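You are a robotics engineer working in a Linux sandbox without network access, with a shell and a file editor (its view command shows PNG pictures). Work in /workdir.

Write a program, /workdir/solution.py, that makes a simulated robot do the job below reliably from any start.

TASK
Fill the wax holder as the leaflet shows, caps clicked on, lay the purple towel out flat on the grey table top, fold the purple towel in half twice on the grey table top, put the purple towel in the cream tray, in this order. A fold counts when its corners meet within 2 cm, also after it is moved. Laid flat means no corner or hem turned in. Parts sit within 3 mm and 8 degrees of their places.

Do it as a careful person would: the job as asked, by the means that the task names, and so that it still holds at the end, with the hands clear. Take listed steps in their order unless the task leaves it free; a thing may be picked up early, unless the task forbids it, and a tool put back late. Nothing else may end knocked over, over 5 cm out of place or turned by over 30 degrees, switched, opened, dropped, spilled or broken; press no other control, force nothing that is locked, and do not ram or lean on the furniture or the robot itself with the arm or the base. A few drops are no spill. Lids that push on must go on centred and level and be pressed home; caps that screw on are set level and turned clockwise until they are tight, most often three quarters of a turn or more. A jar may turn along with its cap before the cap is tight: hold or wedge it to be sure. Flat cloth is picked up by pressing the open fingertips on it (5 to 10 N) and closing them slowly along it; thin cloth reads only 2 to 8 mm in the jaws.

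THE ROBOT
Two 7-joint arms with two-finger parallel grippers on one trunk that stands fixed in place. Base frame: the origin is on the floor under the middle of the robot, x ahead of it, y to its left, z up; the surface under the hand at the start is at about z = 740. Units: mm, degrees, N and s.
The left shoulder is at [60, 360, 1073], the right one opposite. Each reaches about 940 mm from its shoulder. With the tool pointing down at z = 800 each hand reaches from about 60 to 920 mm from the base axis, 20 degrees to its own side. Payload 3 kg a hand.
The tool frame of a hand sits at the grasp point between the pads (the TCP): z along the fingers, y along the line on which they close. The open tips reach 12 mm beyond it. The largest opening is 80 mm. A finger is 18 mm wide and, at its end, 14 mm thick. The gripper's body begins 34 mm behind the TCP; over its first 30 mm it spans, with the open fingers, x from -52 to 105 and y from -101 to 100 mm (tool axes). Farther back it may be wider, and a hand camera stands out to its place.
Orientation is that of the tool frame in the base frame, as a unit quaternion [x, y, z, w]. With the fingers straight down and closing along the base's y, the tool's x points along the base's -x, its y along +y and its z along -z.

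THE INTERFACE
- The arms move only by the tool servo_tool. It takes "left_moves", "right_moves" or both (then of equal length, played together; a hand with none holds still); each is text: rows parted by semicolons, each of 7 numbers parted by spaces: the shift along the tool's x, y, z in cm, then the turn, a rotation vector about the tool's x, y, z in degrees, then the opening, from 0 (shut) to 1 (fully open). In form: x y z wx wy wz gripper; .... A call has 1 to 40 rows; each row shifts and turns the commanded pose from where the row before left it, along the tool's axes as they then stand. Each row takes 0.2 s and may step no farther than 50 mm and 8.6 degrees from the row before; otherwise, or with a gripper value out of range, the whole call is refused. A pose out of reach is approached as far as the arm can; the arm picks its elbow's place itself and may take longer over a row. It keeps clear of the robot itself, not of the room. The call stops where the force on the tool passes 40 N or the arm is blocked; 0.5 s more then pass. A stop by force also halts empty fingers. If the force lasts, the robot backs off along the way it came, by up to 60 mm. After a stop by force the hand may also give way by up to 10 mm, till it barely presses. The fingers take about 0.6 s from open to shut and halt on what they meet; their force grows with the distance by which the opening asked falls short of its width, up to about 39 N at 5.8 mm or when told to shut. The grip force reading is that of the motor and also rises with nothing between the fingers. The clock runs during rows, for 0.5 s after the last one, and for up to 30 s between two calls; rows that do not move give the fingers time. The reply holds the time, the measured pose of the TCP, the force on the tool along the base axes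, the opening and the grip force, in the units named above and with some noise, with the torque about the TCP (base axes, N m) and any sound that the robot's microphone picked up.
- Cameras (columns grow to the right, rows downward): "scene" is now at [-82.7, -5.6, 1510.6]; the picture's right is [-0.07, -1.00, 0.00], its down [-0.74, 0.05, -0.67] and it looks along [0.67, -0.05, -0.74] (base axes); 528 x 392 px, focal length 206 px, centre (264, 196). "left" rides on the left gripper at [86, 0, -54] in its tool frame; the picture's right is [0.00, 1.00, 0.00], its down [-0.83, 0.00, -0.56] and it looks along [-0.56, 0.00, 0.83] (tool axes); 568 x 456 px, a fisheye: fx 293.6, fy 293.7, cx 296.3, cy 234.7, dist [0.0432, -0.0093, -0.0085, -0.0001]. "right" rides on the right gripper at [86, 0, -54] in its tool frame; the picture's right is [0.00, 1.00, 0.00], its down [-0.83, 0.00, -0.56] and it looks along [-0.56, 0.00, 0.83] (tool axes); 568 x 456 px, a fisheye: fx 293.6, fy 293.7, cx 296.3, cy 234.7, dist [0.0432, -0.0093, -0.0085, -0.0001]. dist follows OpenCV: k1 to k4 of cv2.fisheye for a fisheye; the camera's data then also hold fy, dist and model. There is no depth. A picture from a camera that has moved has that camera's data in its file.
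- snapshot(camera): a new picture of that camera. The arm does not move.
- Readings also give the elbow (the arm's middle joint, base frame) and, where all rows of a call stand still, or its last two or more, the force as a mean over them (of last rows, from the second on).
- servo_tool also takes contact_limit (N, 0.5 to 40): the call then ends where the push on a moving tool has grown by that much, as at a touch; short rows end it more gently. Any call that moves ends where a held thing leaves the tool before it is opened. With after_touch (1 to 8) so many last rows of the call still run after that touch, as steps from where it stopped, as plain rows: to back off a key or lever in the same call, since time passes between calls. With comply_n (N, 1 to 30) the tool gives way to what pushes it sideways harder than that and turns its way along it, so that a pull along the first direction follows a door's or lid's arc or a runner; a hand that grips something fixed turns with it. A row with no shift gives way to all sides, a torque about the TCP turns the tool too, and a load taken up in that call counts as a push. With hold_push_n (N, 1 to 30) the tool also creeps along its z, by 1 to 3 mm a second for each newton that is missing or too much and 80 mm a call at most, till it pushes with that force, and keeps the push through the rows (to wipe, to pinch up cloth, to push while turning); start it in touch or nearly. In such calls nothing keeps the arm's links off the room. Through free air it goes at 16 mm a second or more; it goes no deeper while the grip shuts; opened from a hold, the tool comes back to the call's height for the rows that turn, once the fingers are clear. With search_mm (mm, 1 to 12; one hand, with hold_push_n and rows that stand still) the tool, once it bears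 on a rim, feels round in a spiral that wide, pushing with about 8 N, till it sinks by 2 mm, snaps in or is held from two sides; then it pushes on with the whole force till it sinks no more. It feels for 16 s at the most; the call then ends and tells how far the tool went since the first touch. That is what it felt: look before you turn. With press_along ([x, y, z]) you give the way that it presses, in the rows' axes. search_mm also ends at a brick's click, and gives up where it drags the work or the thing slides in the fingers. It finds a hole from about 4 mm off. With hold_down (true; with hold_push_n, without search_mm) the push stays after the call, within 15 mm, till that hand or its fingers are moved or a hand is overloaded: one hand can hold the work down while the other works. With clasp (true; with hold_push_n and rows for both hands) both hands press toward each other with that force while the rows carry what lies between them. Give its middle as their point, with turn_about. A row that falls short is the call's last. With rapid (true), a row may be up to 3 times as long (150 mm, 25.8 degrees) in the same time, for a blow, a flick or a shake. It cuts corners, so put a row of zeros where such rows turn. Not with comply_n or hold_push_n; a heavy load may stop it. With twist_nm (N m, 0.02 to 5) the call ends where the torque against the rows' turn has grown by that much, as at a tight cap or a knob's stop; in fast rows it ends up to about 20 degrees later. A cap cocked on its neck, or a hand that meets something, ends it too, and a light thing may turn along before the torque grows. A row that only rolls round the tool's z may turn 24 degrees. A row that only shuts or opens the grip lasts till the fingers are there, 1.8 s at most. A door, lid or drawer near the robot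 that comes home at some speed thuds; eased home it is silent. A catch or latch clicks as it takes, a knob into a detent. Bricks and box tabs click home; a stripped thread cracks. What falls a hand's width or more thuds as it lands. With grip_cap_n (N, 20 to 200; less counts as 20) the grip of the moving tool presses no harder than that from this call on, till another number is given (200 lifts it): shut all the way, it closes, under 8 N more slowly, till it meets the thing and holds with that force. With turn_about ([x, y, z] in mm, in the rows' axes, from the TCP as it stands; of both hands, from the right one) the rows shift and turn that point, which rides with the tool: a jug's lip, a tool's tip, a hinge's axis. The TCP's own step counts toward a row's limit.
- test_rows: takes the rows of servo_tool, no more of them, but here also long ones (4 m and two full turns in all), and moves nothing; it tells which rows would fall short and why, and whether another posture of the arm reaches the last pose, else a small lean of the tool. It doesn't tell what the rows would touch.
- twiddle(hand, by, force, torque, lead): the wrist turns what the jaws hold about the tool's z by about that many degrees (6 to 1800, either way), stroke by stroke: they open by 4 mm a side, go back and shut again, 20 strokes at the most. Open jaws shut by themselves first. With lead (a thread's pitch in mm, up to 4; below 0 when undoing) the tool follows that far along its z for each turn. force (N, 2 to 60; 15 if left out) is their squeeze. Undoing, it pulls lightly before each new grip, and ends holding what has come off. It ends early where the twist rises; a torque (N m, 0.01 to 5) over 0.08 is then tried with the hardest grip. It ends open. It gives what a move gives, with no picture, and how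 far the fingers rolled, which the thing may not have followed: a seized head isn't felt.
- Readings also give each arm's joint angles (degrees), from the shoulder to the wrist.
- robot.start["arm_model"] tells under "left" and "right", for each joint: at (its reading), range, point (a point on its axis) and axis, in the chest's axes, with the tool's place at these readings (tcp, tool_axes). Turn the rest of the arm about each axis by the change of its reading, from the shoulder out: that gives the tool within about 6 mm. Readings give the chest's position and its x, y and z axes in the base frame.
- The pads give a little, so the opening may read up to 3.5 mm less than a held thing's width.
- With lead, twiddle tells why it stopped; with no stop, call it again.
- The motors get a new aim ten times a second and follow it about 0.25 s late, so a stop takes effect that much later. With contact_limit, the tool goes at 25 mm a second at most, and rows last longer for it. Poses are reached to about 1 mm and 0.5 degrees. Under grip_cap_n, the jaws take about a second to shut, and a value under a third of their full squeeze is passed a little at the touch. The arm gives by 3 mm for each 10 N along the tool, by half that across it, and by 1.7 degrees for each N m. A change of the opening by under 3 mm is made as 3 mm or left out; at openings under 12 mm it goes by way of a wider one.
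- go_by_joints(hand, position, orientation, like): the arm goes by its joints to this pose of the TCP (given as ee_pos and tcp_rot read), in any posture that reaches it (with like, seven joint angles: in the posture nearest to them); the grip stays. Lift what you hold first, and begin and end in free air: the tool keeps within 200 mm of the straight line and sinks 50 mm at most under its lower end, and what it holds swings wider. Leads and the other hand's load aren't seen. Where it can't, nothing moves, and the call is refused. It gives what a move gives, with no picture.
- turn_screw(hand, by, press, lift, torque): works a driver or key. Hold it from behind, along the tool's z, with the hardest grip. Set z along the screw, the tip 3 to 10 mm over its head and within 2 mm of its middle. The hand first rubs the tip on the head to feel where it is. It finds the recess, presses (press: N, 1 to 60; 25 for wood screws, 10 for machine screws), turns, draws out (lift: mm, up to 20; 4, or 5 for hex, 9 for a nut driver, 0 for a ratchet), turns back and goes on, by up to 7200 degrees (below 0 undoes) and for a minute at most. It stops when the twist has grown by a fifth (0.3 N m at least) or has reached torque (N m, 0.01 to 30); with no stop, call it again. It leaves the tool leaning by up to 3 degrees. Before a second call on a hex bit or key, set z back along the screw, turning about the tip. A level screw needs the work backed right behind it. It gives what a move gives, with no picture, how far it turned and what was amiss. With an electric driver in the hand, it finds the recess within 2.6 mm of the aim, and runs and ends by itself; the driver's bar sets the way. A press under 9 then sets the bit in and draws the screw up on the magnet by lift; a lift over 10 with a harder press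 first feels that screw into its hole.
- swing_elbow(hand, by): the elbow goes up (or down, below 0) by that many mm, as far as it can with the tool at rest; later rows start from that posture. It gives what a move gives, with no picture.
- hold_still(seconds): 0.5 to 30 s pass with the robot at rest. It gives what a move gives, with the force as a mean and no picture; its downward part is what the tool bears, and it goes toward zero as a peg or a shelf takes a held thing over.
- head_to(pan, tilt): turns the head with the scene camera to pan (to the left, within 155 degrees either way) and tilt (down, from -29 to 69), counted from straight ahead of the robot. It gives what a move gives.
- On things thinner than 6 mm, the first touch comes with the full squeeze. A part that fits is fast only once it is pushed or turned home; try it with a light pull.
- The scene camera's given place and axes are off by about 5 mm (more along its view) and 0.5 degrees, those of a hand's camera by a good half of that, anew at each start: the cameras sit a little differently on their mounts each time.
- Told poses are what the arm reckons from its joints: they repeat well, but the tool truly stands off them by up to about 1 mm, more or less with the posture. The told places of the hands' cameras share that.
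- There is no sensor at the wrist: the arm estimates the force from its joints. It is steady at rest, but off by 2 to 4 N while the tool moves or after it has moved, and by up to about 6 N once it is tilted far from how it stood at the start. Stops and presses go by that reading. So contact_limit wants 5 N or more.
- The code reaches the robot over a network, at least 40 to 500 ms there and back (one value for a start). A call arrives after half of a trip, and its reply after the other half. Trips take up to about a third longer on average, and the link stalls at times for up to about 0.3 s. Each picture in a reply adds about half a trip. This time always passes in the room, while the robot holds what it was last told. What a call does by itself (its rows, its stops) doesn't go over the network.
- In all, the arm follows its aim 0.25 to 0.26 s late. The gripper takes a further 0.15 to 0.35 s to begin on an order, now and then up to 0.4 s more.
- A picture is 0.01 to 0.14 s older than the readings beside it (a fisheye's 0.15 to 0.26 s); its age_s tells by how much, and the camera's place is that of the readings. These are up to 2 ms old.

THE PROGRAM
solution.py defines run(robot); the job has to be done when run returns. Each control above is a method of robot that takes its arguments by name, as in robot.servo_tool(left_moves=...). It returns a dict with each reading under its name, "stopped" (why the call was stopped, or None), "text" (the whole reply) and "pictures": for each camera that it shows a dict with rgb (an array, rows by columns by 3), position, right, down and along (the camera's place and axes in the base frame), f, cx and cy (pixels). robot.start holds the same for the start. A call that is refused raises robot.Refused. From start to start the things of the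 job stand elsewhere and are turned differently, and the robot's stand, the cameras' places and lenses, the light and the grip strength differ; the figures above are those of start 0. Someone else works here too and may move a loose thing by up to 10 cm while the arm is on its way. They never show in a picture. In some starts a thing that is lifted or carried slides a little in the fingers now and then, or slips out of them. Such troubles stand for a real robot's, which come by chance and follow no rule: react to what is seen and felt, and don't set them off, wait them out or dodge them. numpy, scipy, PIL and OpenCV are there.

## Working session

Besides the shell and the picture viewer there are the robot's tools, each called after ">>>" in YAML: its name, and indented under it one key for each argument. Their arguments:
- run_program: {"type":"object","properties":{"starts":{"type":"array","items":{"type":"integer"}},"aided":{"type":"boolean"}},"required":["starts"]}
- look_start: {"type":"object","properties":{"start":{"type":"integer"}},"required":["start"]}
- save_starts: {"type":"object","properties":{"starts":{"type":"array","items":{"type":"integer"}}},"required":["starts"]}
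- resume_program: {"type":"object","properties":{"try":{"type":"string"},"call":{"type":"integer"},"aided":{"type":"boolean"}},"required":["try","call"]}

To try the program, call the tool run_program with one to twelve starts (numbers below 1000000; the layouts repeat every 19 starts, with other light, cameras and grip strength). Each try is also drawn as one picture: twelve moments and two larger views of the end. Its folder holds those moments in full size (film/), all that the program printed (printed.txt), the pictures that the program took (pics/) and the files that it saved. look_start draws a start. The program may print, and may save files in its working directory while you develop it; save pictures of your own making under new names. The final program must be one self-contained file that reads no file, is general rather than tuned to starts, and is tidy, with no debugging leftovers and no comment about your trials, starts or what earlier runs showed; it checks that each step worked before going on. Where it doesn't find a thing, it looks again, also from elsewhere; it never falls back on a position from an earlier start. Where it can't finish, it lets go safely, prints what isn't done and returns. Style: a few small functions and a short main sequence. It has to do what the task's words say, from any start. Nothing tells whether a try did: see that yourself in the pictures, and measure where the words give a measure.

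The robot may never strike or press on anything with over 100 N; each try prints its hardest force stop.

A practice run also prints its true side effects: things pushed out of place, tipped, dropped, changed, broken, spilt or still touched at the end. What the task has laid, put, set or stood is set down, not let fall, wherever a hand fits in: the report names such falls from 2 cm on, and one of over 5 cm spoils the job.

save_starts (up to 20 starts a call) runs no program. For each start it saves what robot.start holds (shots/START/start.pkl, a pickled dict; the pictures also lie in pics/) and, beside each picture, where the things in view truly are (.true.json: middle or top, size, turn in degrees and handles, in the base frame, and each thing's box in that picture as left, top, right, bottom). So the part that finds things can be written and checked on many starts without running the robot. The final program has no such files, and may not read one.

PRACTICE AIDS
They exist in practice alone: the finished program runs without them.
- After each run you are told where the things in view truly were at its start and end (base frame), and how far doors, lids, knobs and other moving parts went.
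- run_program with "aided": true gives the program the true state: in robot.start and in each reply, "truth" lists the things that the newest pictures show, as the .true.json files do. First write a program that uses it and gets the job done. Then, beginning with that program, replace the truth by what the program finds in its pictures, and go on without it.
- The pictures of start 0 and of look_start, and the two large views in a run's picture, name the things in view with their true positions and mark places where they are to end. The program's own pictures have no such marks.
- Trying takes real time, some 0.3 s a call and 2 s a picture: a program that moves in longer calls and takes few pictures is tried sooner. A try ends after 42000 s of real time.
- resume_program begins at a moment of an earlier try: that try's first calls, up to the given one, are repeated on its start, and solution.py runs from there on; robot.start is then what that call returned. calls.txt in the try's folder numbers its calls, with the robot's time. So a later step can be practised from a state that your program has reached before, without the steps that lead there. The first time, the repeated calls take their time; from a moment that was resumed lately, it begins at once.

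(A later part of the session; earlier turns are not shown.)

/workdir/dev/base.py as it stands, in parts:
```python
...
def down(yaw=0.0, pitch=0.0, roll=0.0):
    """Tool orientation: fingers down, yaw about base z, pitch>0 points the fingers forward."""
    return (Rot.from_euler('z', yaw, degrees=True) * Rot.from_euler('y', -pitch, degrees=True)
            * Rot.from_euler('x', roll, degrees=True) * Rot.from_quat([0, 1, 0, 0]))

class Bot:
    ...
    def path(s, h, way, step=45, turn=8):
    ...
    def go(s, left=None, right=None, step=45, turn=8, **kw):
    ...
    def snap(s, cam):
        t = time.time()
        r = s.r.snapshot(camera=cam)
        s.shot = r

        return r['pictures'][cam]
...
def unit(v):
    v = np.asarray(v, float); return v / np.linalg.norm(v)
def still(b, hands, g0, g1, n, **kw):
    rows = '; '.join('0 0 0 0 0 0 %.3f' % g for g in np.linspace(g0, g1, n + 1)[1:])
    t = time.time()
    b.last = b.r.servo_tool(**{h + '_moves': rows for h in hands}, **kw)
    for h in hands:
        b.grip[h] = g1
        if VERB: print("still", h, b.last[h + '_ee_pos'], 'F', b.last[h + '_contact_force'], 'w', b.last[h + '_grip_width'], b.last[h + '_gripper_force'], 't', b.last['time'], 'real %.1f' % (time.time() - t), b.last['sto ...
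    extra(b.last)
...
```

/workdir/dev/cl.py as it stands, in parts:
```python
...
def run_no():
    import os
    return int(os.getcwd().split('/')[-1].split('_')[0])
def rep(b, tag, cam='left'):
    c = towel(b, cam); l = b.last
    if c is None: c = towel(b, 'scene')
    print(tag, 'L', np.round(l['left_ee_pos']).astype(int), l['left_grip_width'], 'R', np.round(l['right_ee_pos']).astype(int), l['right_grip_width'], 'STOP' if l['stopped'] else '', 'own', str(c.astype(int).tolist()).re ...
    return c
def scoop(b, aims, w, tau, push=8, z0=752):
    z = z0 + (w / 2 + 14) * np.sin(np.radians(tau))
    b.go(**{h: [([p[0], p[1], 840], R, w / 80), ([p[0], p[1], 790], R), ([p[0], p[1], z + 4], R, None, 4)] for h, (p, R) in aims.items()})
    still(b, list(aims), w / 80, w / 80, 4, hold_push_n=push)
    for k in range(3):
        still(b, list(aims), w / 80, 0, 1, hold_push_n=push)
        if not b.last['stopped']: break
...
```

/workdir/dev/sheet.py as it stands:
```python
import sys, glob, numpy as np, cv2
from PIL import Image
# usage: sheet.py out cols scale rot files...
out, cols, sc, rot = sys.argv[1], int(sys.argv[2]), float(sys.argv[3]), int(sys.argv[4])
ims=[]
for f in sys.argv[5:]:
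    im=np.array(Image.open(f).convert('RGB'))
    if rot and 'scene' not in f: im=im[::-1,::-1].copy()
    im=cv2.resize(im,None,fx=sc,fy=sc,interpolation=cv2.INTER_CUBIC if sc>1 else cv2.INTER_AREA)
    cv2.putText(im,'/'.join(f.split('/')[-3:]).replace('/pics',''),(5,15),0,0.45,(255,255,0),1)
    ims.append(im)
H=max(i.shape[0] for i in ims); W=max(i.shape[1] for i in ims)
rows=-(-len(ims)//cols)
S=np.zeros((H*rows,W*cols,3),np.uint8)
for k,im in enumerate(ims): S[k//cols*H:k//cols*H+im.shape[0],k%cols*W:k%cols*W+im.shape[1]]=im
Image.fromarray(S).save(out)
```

View /workdir/dev/a.png

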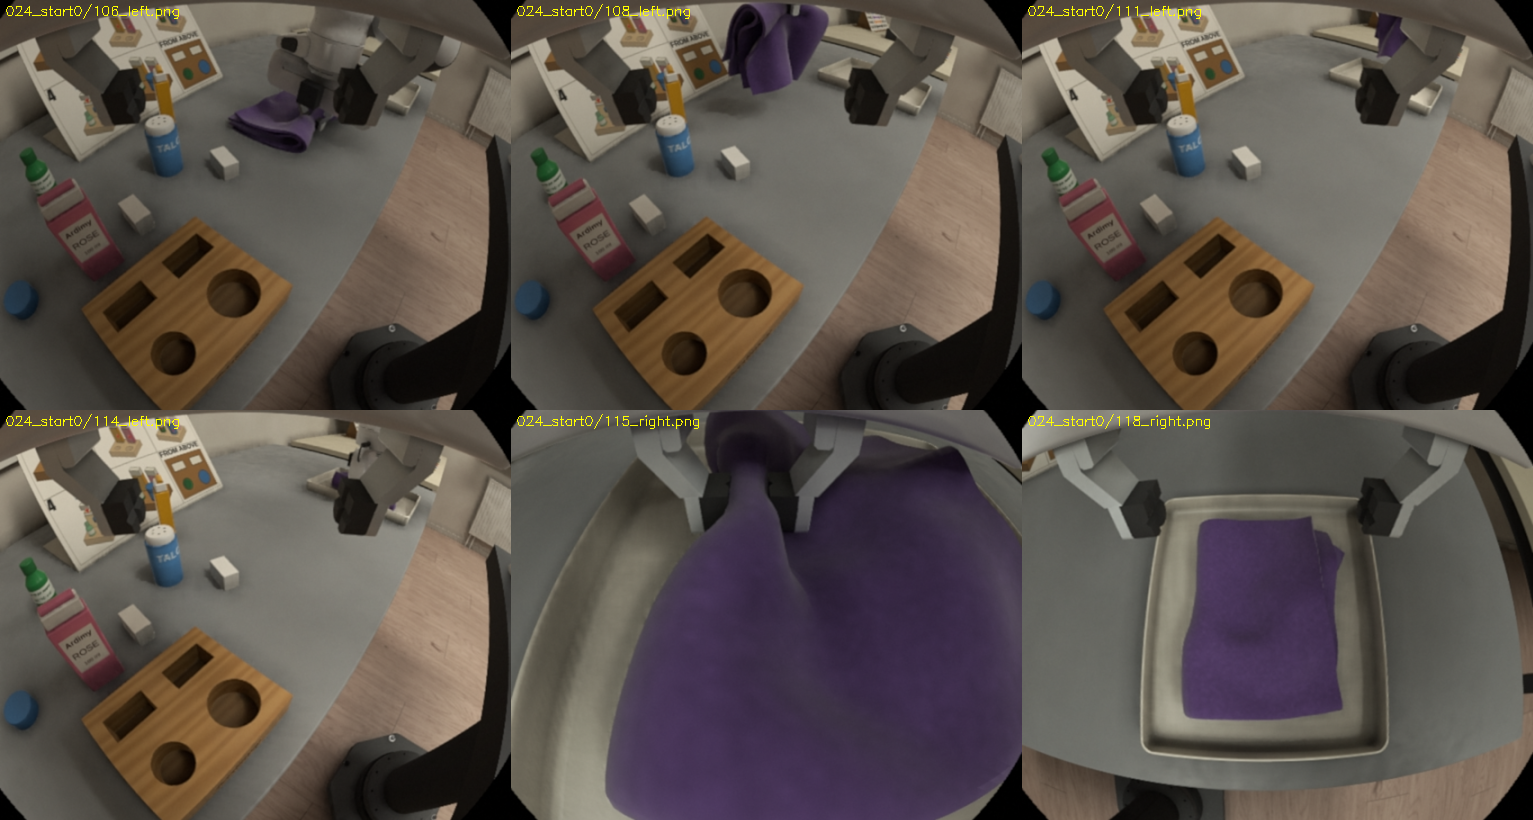

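```bash
cd /workdir && cat >> dev/cl.py <<'EOF'
def carry_corner(b, tray, inset=28):
    c = rep(b, 'before', 'right')
    m = c.mean(0)
    p = m + inset * unit([-1, -1, 0])
    R = down(45)
    b.go(left=[([450, 280, 950], down(-50, 10))], right=[([p[0], p[1], 900], R)])
    scoop(b, {'right': (p, R)}, 80, 0, 6, 752)
    rep(b, 'scooped'); b.snap('right')
    d = unit([-148, -204, 0]); p[2] = 0
    b.go(right=[(p + 5 * d + [0, 0, 800], R), (p + 50 * d + [0, 0, 900], R), (p + 130 * d + [0, 0, 1020], R)], step=20)
    rep(b, 'hanging'); b.snap('scene')
    R = down(-45); d = unit([-204, 148, 0])
    e = np.array([tray[0] + 82, tray[1] - 54, 0])
    b.go(right=[(e + 175 * d + [0, 0, 1020], R)], step=25, turn=6)
    rep(b, 'over'); b.snap('scene')
    b.go(right=[(e + 175 * d + [0, 0, 980], R), (e + 110 * d + [0, 0, 910], R), (e + 40 * d + [0, 0, 830], R), (e + [0, 0, 768], R)], step=15)
    rep(b, 'down'); b.snap('right')
    still(b, ['right'], 0, 0.8, 1)
    b.go(right=[(e + [0, 0, 850], R), ([*tray, 930], down(0, -20), 1)], step=20)
    rep(b, 'end', 'right')
def carry_edge(b, tray, T=8, D=16, W=64, along=45):
    c = rep(b, 'before', 'right')
    m = c.mean(0)
    p = m + [-along, -D, 0]
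    R = down(0) * Rot.from_euler('x', T, degrees=True)
    assert R.apply([0, 0, 1])[1] < 0
    b.go(left=[([450, 280, 950], down(-50, 10))], right=[([p[0], p[1], 900], R)])
    scoop(b, {'right': (p, R)}, W, T, 10, 753)
    rep(b, 'scooped'); b.snap('right')
    d = unit([0, -1, 0]); p[2] = 0
    b.go(right=[(p + 5 * d + [0, 0, 800], R), (p + 50 * d + [0, 0, 900], R), (p + 110 * d + [0, 0, 990], R)], step=20)
    rep(b, 'hanging'); b.snap('scene')
    R = down(90); d = unit([1, 0, 0])
    e = np.array([tray[0] - 75, tray[1] + 74 - along, 0])
    b.go(right=[(e + 140 * d + [0, 0, 990], R)], step=25, turn=6)
    rep(b, 'over'); b.snap('scene')
    b.go(right=[(e + 140 * d + [0, 0, 940], R), (e + 90 * d + [0, 0, 890], R), (e + 35 * d + [0, 0, 825], R), (e + [0, 0, 775], R)], step=15)
    rep(b, 'down'); b.snap('right')
    still(b, ['right'], 0, 0.6, 1)
    b.go(right=[(e + [-10, 0, 850], R), ([*tray, 930], down(0, -20), 1)], step=20)
    rep(b, 'end', 'right')
EOF
cat > dev/e14.py <<'EOF'
def run(robot):
    b = Bot(robot)
    (carry_corner if run_no() % 2 else carry_edge)(b, (565, -385))
EOF
cat dev/base.py dev/cl.py dev/e14.py > solution.py
```

```text
(no output)
```

>>> resume_program:
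  try: "runs/023_start0"
  call: 78
  aided: true

```text
start 0: the program ran to its end; ended at 139 s after 19 calls; force stops 0; side effects: none; picture: runs/025_start0/film.png
truly, at the start (base frame, mm): wooden holder middle [481.0, 319.0, 757.0], turned -90.0 degrees; yellow wax cartridge middle [759.0, 122.0, 800.0], turned 152.0 degrees; pink wax cartridge middle [592.0, 348.0, 800.0], turned -95.0 degrees; green oil bottle middle [751.0, 357.0, 788.0], turned -103.0 degrees; blue talc shaker middle [667.0, 192.0, 780.0], turned 85.0 degrees; cartridge cap middle [614.0, 282.0, 753.0], turned -4.0 degrees; cartridge cap middle [600.0, 142.0, 753.0], turned -19.0 degrees; talc cap middle [625.0, 460.0, 748.0], turned -159.0 degrees; purple towel middle [575.0, -109.0, 766.0], its own corners [[517.0, -181.0, 743.0], [609.0, -105.0, 742.0], [653.0, 21.0, 756.0], [438.0, -98.0, 744.0]], 27% lying open; grey table top top [760.0, -50.0, 740.0], turned -90.0 degrees; cream tray inside top [565.0, -385.0, 744.0], turned -90.0 degrees; cream tray middle [565.0, -385.0, 754.0], turned -90.0 degrees; waxing leaflet middle [933.0, 91.0, 873.0], turned -82.0 degrees
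truly, at the end (base frame, mm): wooden holder middle [481.0, 319.0, 757.0], turned -90.0 degrees; yellow wax cartridge middle [759.0, 122.0, 800.0], turned 152.0 degrees; pink wax cartridge middle [592.0, 348.0, 800.0], turned -95.0 degrees; green oil bottle middle [751.0, 357.0, 788.0], turned -103.0 degrees; blue talc shaker middle [667.0, 192.0, 780.0], turned 85.0 degrees; cartridge cap middle [614.0, 282.0, 753.0], turned -4.0 degrees; cartridge cap middle [600.0, 142.0, 753.0], turned -19.0 degrees; talc cap middle [625.0, 460.0, 748.0], turned -159.0 degrees; purple towel middle [581.0, -380.0, 762.0], its own corners [[645.0, -459.0, 747.0], [676.0, -458.0, 778.0], [672.0, -465.0, 756.0], [675.0, -446.0, 749.0]], 24% lying open; grey table top top [760.0, -50.0, 740.0], turned -90.0 degrees; cream tray inside top [565.0, -385.0, 744.0], turned -90.0 degrees; cream tray middle [565.0, -385.0, 754.0], turned -90.0 degrees
before L [471 220 952] 79.7 R [590 -51 920] 79.7  own [[673,51,743],[683,48,768],[697,42,751],[681,52,749]] outl [[676,-156],[697,42],[540,55],[539,-151]] spread 26
scooped L [450 280 950] 79.7 R [665  29 758] 10.2  own [[682,47,742],[679,48,783],[693,43,764],[683,51,757]] outl [[692,-130],[693,43],[573,57],[549,-147]] spread 15
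hanging L [450 280 950] 79.7 R [ 588  -78 1018] 9.9  own [[599,-57,997],[602,-58,1043],[616,-64,1024],[606,-56,1017]] outl [[643,-115],[543,-29],[495,-85],[524,-179]] spread 18
over L [450 280 950] 79.7 R [ 505 -336 1021] 9.3  own [[525,-356,1007],[524,-347,1047],[525,-358,1028],[527,-347,1013]] outl [[565,-296],[489,-249],[407,-280],[474,-396]] spread 11
down L [450 280 950] 79.7 R [ 647 -439  769] 9.3  own [[650,-457,747],[666,-450,795],[668,-461,776],[670,-450,760]] outl [[668,-461],[676,-351],[482,-301],[483,-445]] spread 21
end L [450 280 950] 79.7 R [ 565 -385  930] 80.0  own [[645,-459,747],[676,-458,778],[672,-465,756],[675,-446,749]] outl [[672,-465],[683,-340],[482,-300],[479,-442]] spread 33
```

>>> resume_program:
  try: "runs/023_start0"
  call: 78
  aided: true

```text
start 0: the program ran to its end; ended at 138 s after 19 calls; force stops 0; side effects: none; picture: runs/026_start0/film.png
truly, at the start (base frame, mm): wooden holder middle [481.0, 319.0, 757.0], turned -90.0 degrees; yellow wax cartridge middle [759.0, 122.0, 800.0], turned 152.0 degrees; pink wax cartridge middle [592.0, 348.0, 800.0], turned -95.0 degrees; green oil bottle middle [751.0, 357.0, 788.0], turned -103.0 degrees; blue talc shaker middle [667.0, 192.0, 780.0], turned 85.0 degrees; cartridge cap middle [614.0, 282.0, 753.0], turned -4.0 degrees; cartridge cap middle [600.0, 142.0, 753.0], turned -19.0 degrees; talc cap middle [625.0, 460.0, 748.0], turned -159.0 degrees; purple towel middle [575.0, -109.0, 766.0], its own corners [[517.0, -181.0, 743.0], [609.0, -105.0, 742.0], [653.0, 21.0, 756.0], [438.0, -98.0, 744.0]], 27% lying open; grey table top top [760.0, -50.0, 740.0], turned -90.0 degrees; cream tray inside top [565.0, -385.0, 744.0], turned -90.0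 degrees; cream tray middle [565.0, -385.0, 754.0], turned -90.0 degrees; waxing leaflet middle [933.0, 91.0, 873.0], turned -82.0 degrees
truly, at the end (base frame, mm): wooden holder middle [481.0, 319.0, 757.0], turned -90.0 degrees; yellow wax cartridge middle [759.0, 122.0, 800.0], turned 152.0 degrees; pink wax cartridge middle [592.0, 348.0, 800.0], turned -95.0 degrees; green oil bottle middle [751.0, 357.0, 788.0], turned -103.0 degrees; blue talc shaker middle [667.0, 192.0, 780.0], turned 85.0 degrees; cartridge cap middle [614.0, 282.0, 753.0], turned -4.0 degrees; cartridge cap middle [600.0, 142.0, 753.0], turned -19.0 degrees; talc cap middle [625.0, 460.0, 748.0], turned -159.0 degrees; purple towel middle [551.0, -377.0, 758.0], its own corners [[451.0, -323.0, 747.0], [454.0, -314.0, 766.0], [458.0, -297.0, 752.0], [449.0, -317.0, 753.0]], 27% lying open; grey table top top [760.0, -50.0, 740.0], turned -90.0 degrees; cream tray inside top [565.0, -385.0, 744.0], turned -90.0 degrees; cream tray middle [565.0, -385.0, 754.0], turned -90.0 degrees
before L [471 220 952] 79.7 R [590 -51 920] 79.7  own [[673,51,743],[683,48,768],[697,42,751],[681,52,749]] outl [[676,-156],[697,42],[540,55],[539,-151]] spread 26
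scooped L [449 280 950] 79.7 R [641  30 764] 14.6  own [[671,40,746],[677,14,801],[700,40,784],[672,49,752]] outl [[683,-131],[700,40],[561,71],[549,-135]] spread 35
hanging L [450 280 950] 79.7 R [637 -76 983] 12.1  own [[667,-70,966],[672,-86,1023],[696,-65,1003],[668,-61,971]] outl [[697,-105],[696,-65],[571,-26],[563,-129]] spread 32
over L [450 280 950] 79.7 R [ 631 -357  992] 11.8  own [[623,-329,972],[641,-317,1028],[633,-298,1016],[616,-327,978]] outl [[674,-429],[643,-297],[592,-318],[587,-428]] spread 34
down L [450 280 950] 79.7 R [ 490 -356  776] 11.8  own [[480,-329,756],[498,-317,812],[488,-297,798],[473,-328,762]] outl [[657,-432],[638,-294],[488,-297],[456,-440]] spread 34
end L [450 280 950] 79.7 R [ 565 -386  930] 79.7  own [[451,-323,747],[454,-314,766],[458,-297,752],[449,-317,753]] outl [[663,-440],[657,-303],[458,-297],[461,-458]] spread 27
```

```bash
cd /workdir && python3 dev/sheet.py dev/a.png 3 0.9 1 $(ls runs/025_start0/pics/*_right.png | sort | tail -3)  $(ls runs/026_start0/pics/*_right.png | sort | tail -3)
```

```text
(no output)
```

View /workdir/dev/a.png

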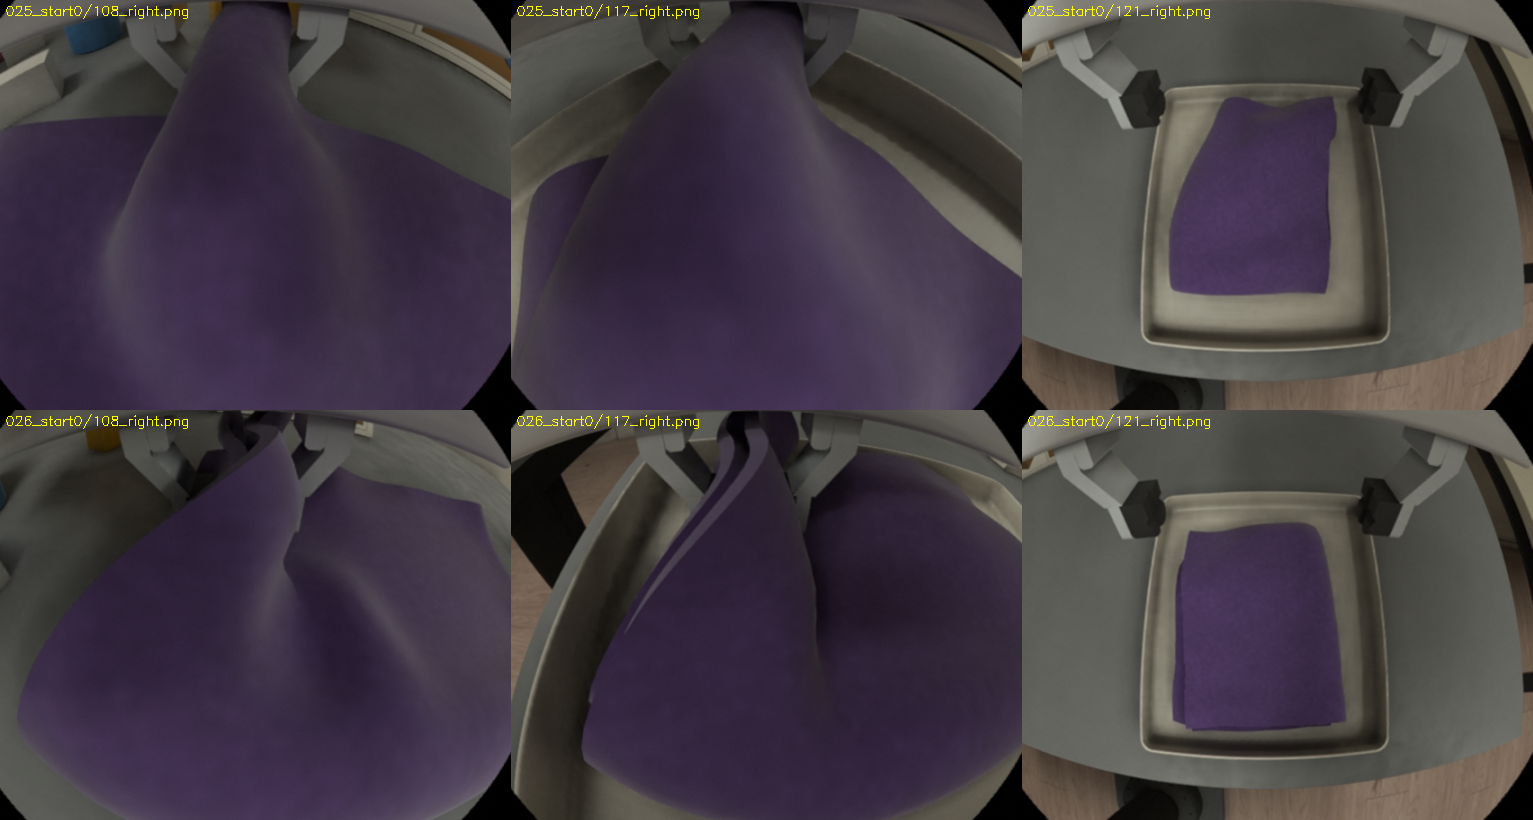

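```bash
cd /workdir && cat dev/e1.py; python3 dev/sheet.py dev/a.png 3 0.95 1 runs/002_start0/pics/0{06,09,11,13,17,19}_left.png; cat runs/002_start0/pics/013_left.json
```

```text
def run(robot):
    import os
    print(os.getcwd(), os.listdir('.'), os.path.exists('/workdir/dev'))
    b = Bot(robot)
    print(robot.start['truth'])
    print([m for m in dir(robot) if not m.startswith('_')])
    r = b.go(left=[([780, 130, 1030], down(8, 25))])
    print(r['text']); print(r.keys())
    b.snap('left'); print(b.shot['text']); print(b.shot.keys())
    b.go(left=[([830, 200, 980], down(8, 25))]); b.snap('left')
    b.go(left=[([830, 60, 980], down(8, 25))]); b.snap('left')
    b.go(left=[([800, 60, 930], down(8, 25))]); b.snap('left')
    b.go(left=[([800, 160, 930], down(8, 25))]); b.snap('left')
    b.go(left=[([500, 320, 900], down(0, -20))], right=[([570, -110, 950], down(0, -20))]); b.snap('left'); b.snap('right')
    b.go(left=[([620, 320, 930], down(0, -20))]); b.snap('left')
    b.go(left=[([620, 180, 930], down(0, -10))], right=[([570, -300, 950], down(0, -20))]); b.snap('left')
    r = robot.head_to(pan=0, tilt=55); print(r['text'], r['pictures'].keys())
{"position": [436.8, 321.8, 980.2], "right": [0.001, 1.0, -0.0061], "down": [0.9688, 0.0006, 0.2479], "along": [0.2479, -0.0062, -0.9687], "f": 293.6, "cx": 296.3, "cy": 234.7, "fy": 293.7, "dist": [0.0432, -0.0093, -0.0085, -0.0001], "model": "fisheye", "age_s": 0.239}
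```

View /workdir/dev/a.png

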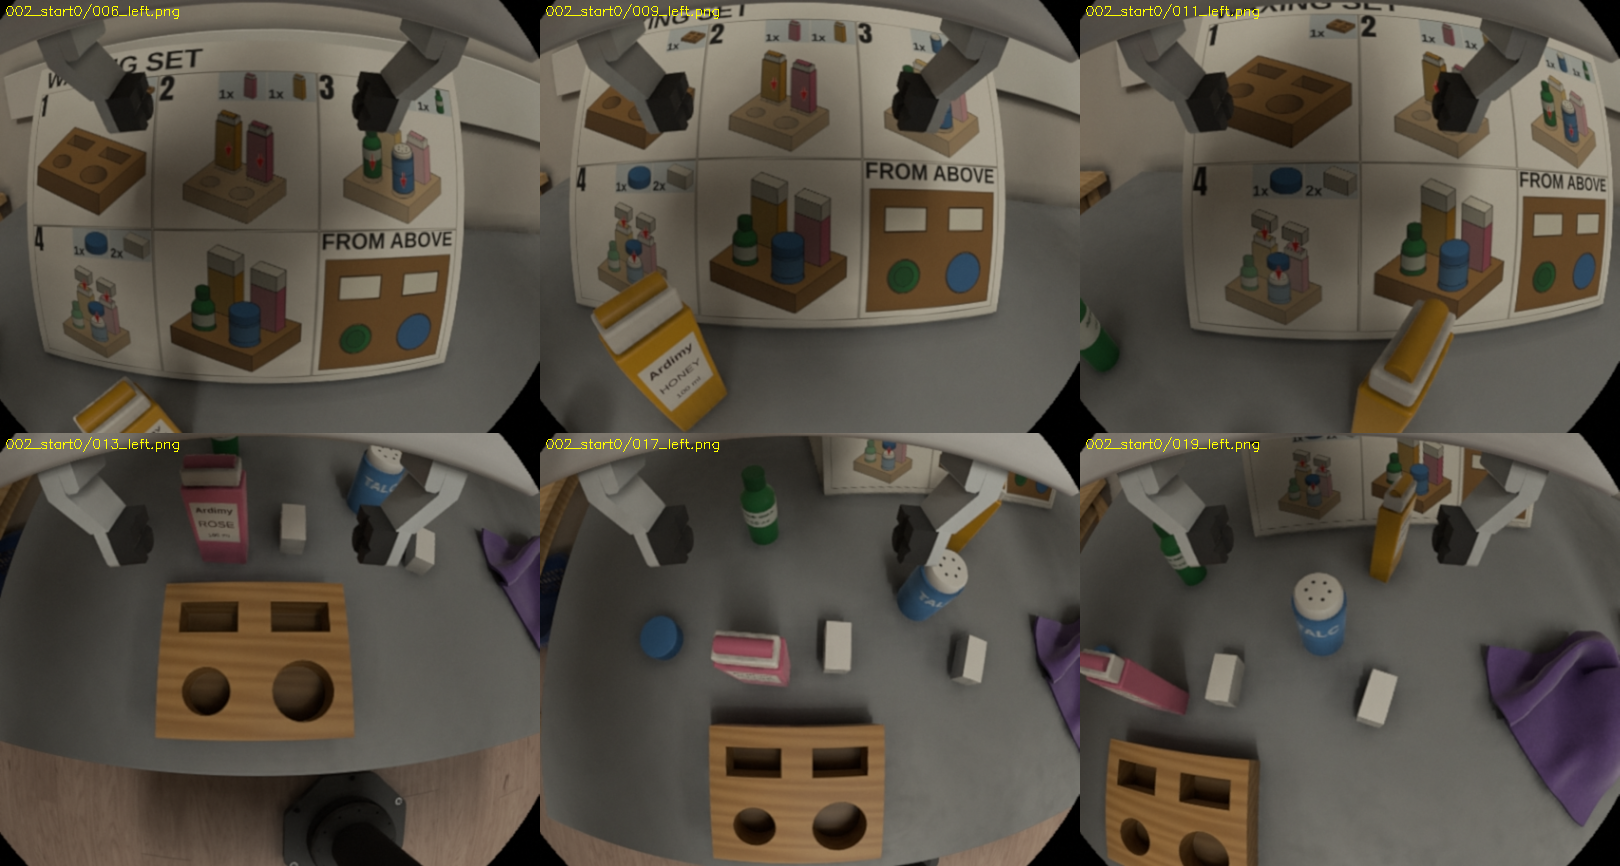

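```bash
cd /workdir && cat > dev/geo.py <<'EOF'
import json, numpy as np, cv2
from PIL import Image
def load(path):
    p = json.load(open(path[:-4] + '.json')); p['rgb'] = np.array(Image.open(path).convert('RGB')); return p
def project(pic, P):
    A = np.array([pic['right'], pic['down'], pic['along']])
    q = (np.asarray(P, float) - pic['position']) @ A.T
    x, y, z = q[..., 0], q[..., 1], q[..., 2]
    if 'dist' in pic and pic.get('model') == 'fisheye':
        r = np.hypot(x, y) + 1e-9; t = np.arctan2(r, z); k = pic['dist']; t2 = t * t
        s = t * (1 + t2 * (k[0] + t2 * (k[1] + t2 * (k[2] + t2 * k[3])))) / r
    else:
        s = 1 / np.maximum(z, 1e-6)
    return np.stack([pic['cx'] + pic['f'] * x * s, pic['cy'] + pic.get('fy', pic['f']) * y * s], -1)
def warp(pic, origin, a, b, na, nb, img=None):
    i, j = np.meshgrid(np.arange(na), np.arange(nb))
    P = np.asarray(origin) + i[..., None] * np.asarray(a) + j[..., None] * np.asarray(b)
    uv = project(pic, P).astype(np.float32)
    return cv2.remap(pic['rgb'] if img is None else img, uv[..., 0], uv[..., 1], cv2.INTER_CUBIC)
EOF
cat > dev/m2.py <<'EOF'
import sys; sys.path.insert(0,'/workdir/dev')
from geo import *
outs=[]
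for n in ('013','017'):
    p=load(f'runs/002_start0/pics/{n}_left.png')
    s=0.25
    # holder local x = base -y, local y = base +x
    W=warp(p,[481+80,319+90,774],[0,-s,0],[-s,0,0],720,640)
    W=np.clip(W*1.6,0,255).astype(np.uint8)
    for k in range(-80,81,10):
        cv2.line(W,(int((k+90)/s),0),(int((k+90)/s),8),(255,255,0)); cv2.line(W,(0,int((80-k)/s)),(8,int((80-k)/s)),(255,255,0))
    outs.append(W)
Image.fromarray(np.hstack(outs)).save('dev/a.png')
EOF
python3 dev/m2.py; cat start0/pics/000_scene.json
```

```text
{"position": [-82.7, -5.6, 1510.6], "right": [-0.0697, -0.9976, 0.0], "down": [-0.7383, 0.0516, -0.6725], "along": [0.6709, -0.0469, -0.7401], "f": 206.0, "cx": 264.0, "cy": 196.0, "age_s": 0.123}
```

View /workdir/dev/a.png

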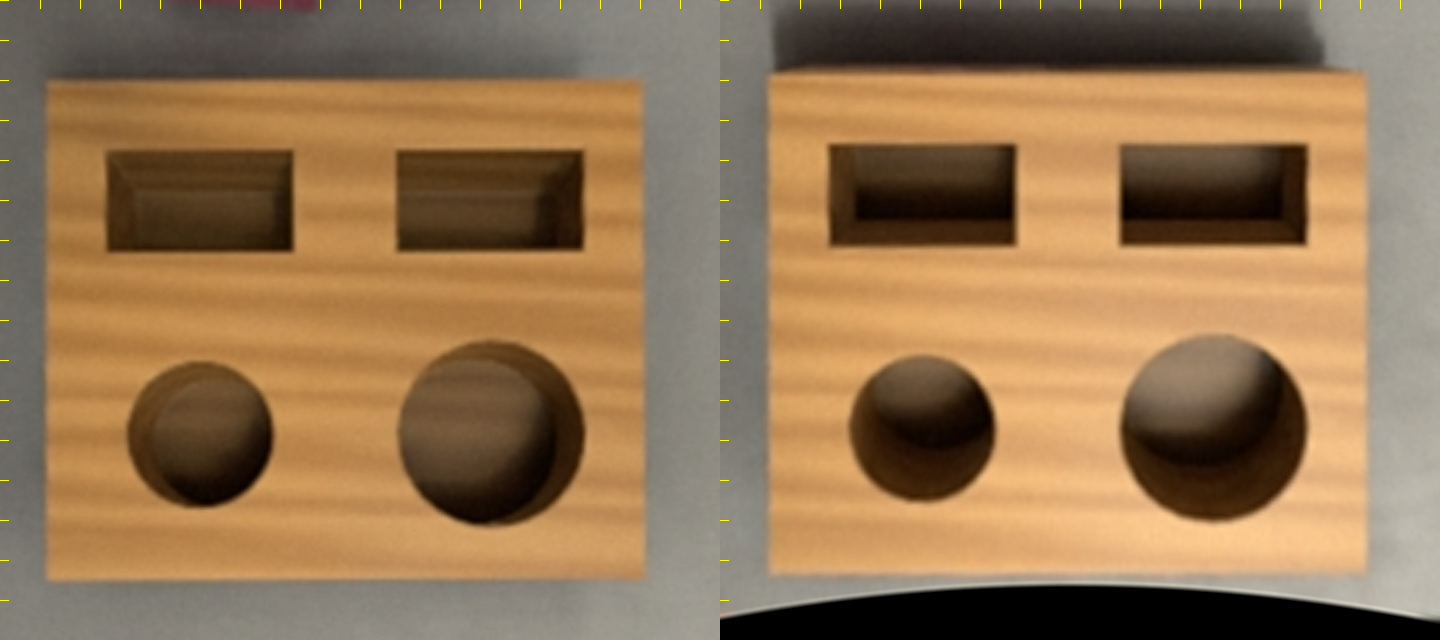

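```bash
cd /workdir && cat > dev/e15.py <<'EOF'
def run(robot):
    b = Bot(robot)
    # right camera looks along +y at the left hand
    R = Rot.from_euler('x', 56, degrees=True) * down(-90)
    R = Rot.from_euler('x', 56, degrees=True) * down(90)
    print(R.apply([-0.56, 0, 0.83]))
    b.go(left=[([560, 120, 1000], down(0), 1)], right=[([560, -90, 1080], R)])
    b.snap('right')
    b.go(left=[([560, 120, 1000], down(-90), 1)]); b.snap('right')
    b.go(left=[([560, 120, 1000], down(-90), .6)]); still(b, ['left'], .6, .6, 3); b.snap('right')
    b.go(left=[([560, 120, 1000], down(-90), .3)]); still(b, ['left'], .3, .3, 3); b.snap('right')
    b.go(left=[([560, 120, 1000], down(-180), 1)]); b.snap('right')
    b.go(left=[([560, 300, 1000], down(0), 1)], right=[([600, -250, 1040], down(0))])
    b.go(left=[([700, 300, 900], down(0, 15), 1)]); b.snap('left')
    b.go(left=[([690, 165, 880], down(0, 15), 1)]); b.snap('left')
    b.go(left=[([690, 300, 950], down(0, 0), 1)]); b.snap('left')
EOF
cat dev/base.py dev/cl.py dev/e15.py > solution.py
```

```text
(no output)
```

>>> run_program:
  starts: [0]
  aided: true

```text
start 0: the program ran to its end; ended at 23 s after 19 calls; force stops 0; side effects: none; picture: runs/027_start0/film.png
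truly, at the start (base frame, mm): wooden holder middle [481.0, 319.0, 757.0], turned -90.0 degrees; yellow wax cartridge middle [759.0, 122.0, 800.0], turned 152.0 degrees; pink wax cartridge middle [592.0, 348.0, 800.0], turned -95.0 degrees; green oil bottle middle [751.0, 357.0, 788.0], turned -103.0 degrees; blue talc shaker middle [667.0, 192.0, 780.0], turned 85.0 degrees; cartridge cap middle [614.0, 282.0, 753.0], turned -4.0 degrees; cartridge cap middle [600.0, 142.0, 753.0], turned -19.0 degrees; talc cap middle [625.0, 460.0, 748.0], turned -159.0 degrees; purple towel middle [575.0, -109.0, 766.0], its own corners [[517.0, -181.0, 743.0], [609.0, -105.0, 742.0], [653.0, 21.0, 756.0], [438.0, -98.0, 744.0]], 27% lying open; grey table top top [760.0, -50.0, 740.0], turned -90.0 degrees; cream tray inside top [565.0, -385.0, 744.0], turned -90.0 degrees; cream tray middle [565.0, -385.0, 754.0], turned -90.0 degrees; waxing leaflet middle [933.0, 91.0, 873.0], turned -82.0 degrees
truly, at the end (base frame, mm): wooden holder middle [481.0, 319.0, 757.0], turned -90.0 degrees; yellow wax cartridge middle [759.0, 122.0, 800.0], turned 152.0 degrees; pink wax cartridge middle [592.0, 348.0, 800.0], turned -95.0 degrees; green oil bottle middle [751.0, 357.0, 788.0], turned -103.0 degrees; blue talc shaker middle [667.0, 192.0, 780.0], turned 85.0 degrees; cartridge cap middle [614.0, 282.0, 753.0], turned -4.0 degrees; cartridge cap middle [600.0, 142.0, 753.0], turned -19.0 degrees; talc cap middle [625.0, 460.0, 748.0], turned -159.0 degrees; purple towel middle [575.0, -109.0, 766.0], its own corners [[517.0, -181.0, 743.0], [609.0, -105.0, 742.0], [653.0, 21.0, 756.0], [438.0, -98.0, 744.0]], 27% lying open; grey table top top [760.0, -50.0, 740.0],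 turned -90.0 degrees; cream tray inside top [565.0, -385.0, 744.0], turned -90.0 degrees; cream tray middle [565.0, -385.0, 754.0], turned -90.0 degrees; waxing leaflet middle [933.0, 91.0, 873.0], turned -82.0 degrees
[1.31561428e-16 1.00124921e+00 1.30930750e-04]
```

```bash
cd /workdir && ls runs/027_start0/pics/*.png; cat > dev/m3.py <<'EOF'
import sys,glob; sys.path.insert(0,'/workdir/dev')
from geo import *
fs=sorted(glob.glob('runs/027_start0/pics/*_right.png'))[1:]
outs=[]
for f in fs[:4]:
    p=load(f); s=0.5
    W=warp(p,[560-170,120,1000+200],[s,0,0],[0,0,-s],680,460)
    W=np.clip(W*1.3,0,255).astype(np.uint8)
    for k in range(-160,161,20): cv2.line(W,(int((k+170)/s),450),(int((k+170)/s),460),(255,255,0))
    for k in range(-20,200,20): cv2.line(W,(0,int((200-k)/s)),(10,int((200-k)/s)),(255,255,0))
    cv2.drawMarker(W,(340,400),(255,0,0))
    outs.append(W)
Image.fromarray(np.vstack([np.hstack(outs[:2]),np.hstack(outs[2:])])).save('dev/a.png')
EOF
python3 dev/m3.py
```

```text
runs/027_start0/pics/000_left.png
runs/027_start0/pics/000_right.png
runs/027_start0/pics/000_scene.png
runs/027_start0/pics/002_right.png
runs/027_start0/pics/005_right.png
runs/027_start0/pics/008_right.png
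runs/027_start0/pics/012_right.png
runs/027_start0/pics/014_right.png
runs/027_start0/pics/018_left.png
runs/027_start0/pics/020_left.png
runs/027_start0/pics/022_left.png
```

View /workdir/dev/a.png

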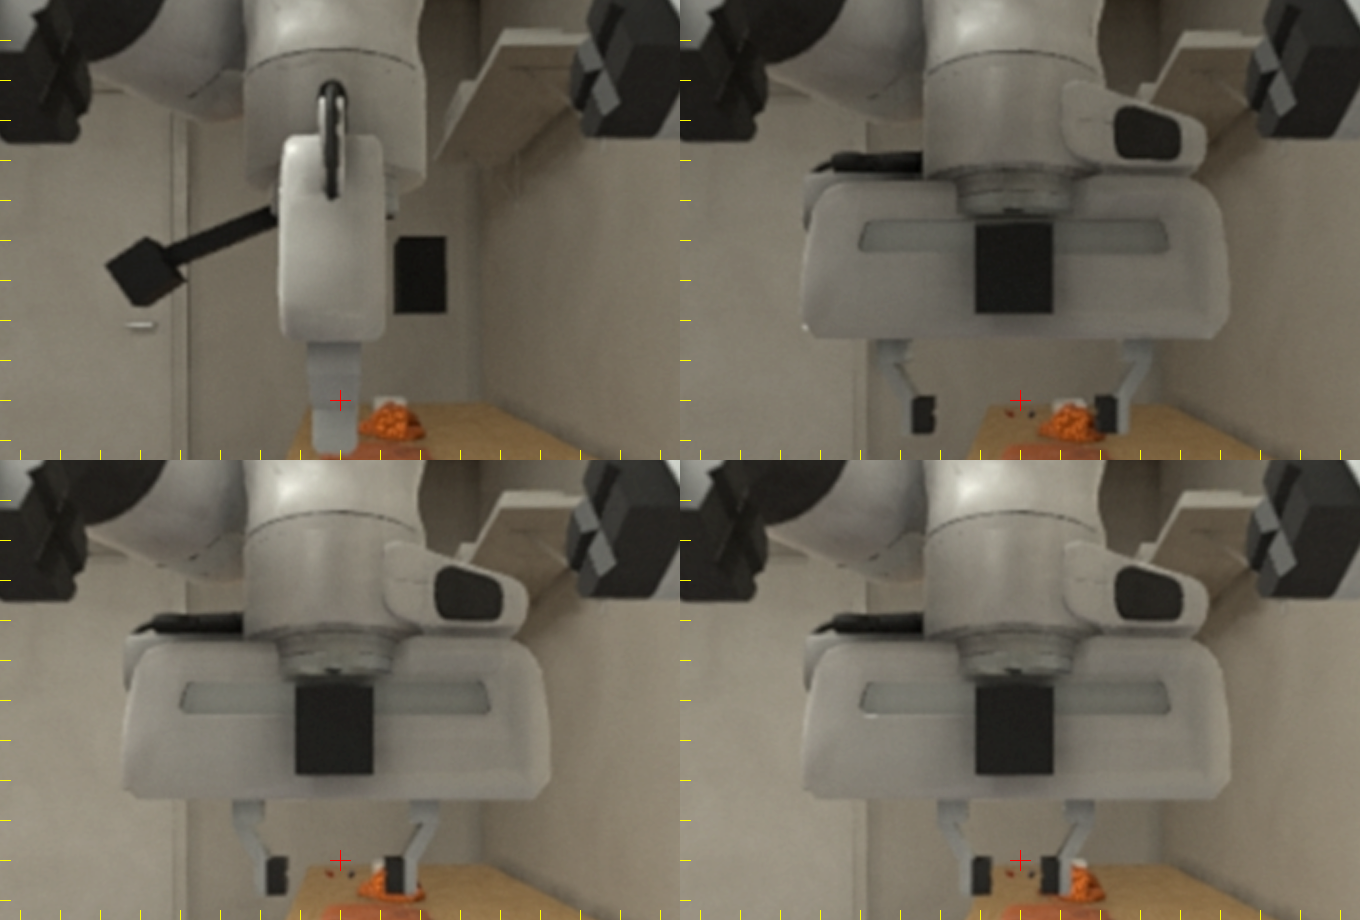

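```bash
cd /workdir && cat > dev/m4.py <<'EOF'
import sys,glob; sys.path.insert(0,'/workdir/dev')
from geo import *
def prof(f,c,ax=None,H=135):
    p=load(f); s=0.25; c=np.array([*c,740.])
    d=c-p['position']; d[2]=0; d/=np.linalg.norm(d)
    a=np.array([d[1],-d[0],0]) if ax is None else np.array([np.cos(np.radians(ax)),np.sin(np.radians(ax)),0])
    W=warp(p,c-40*a+[0,0,H],a*s,[0,0,-s],320,600)
    W=np.clip(W*1.7,0,255).astype(np.uint8)
    for k in range(-40,41,10): cv2.line(W,(int((k+40)/s),590),(int((k+40)/s),600),(255,255,0))
    for k in range(0,H,10): cv2.line(W,(0,int((H-k)/s)),(10,int((H-k)/s)),(255,255,0)); cv2.putText(W,str(k),(12,int((H-k)/s)+4),0,.35,(255,255,0))
    return W
R='runs/027_start0/pics/'
outs=[prof(R+'018_left.png',(751,357)),prof(R+'020_left.png',(759,122),152-180),prof(R+'018_left.png',(759,122),152-180),prof('runs/016_start0/pics/109_left.png',(667,192)),prof('runs/002_start0/pics/013_left.png',(592,348),-95)]
A=np.hstack(outs)
B=np.hstack([np.clip(load(R+n)['rgb'][::-1,::-1]*1.5,0,255).astype(np.uint8) for n in ('018_left.png','020_left.png','022_left.png')])[:,:A.shape[1]]
Image.fromarray(np.vstack([A,B])).save('dev/a.png')
EOF
python3 dev/m4.py
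```

```text
(no output)
```

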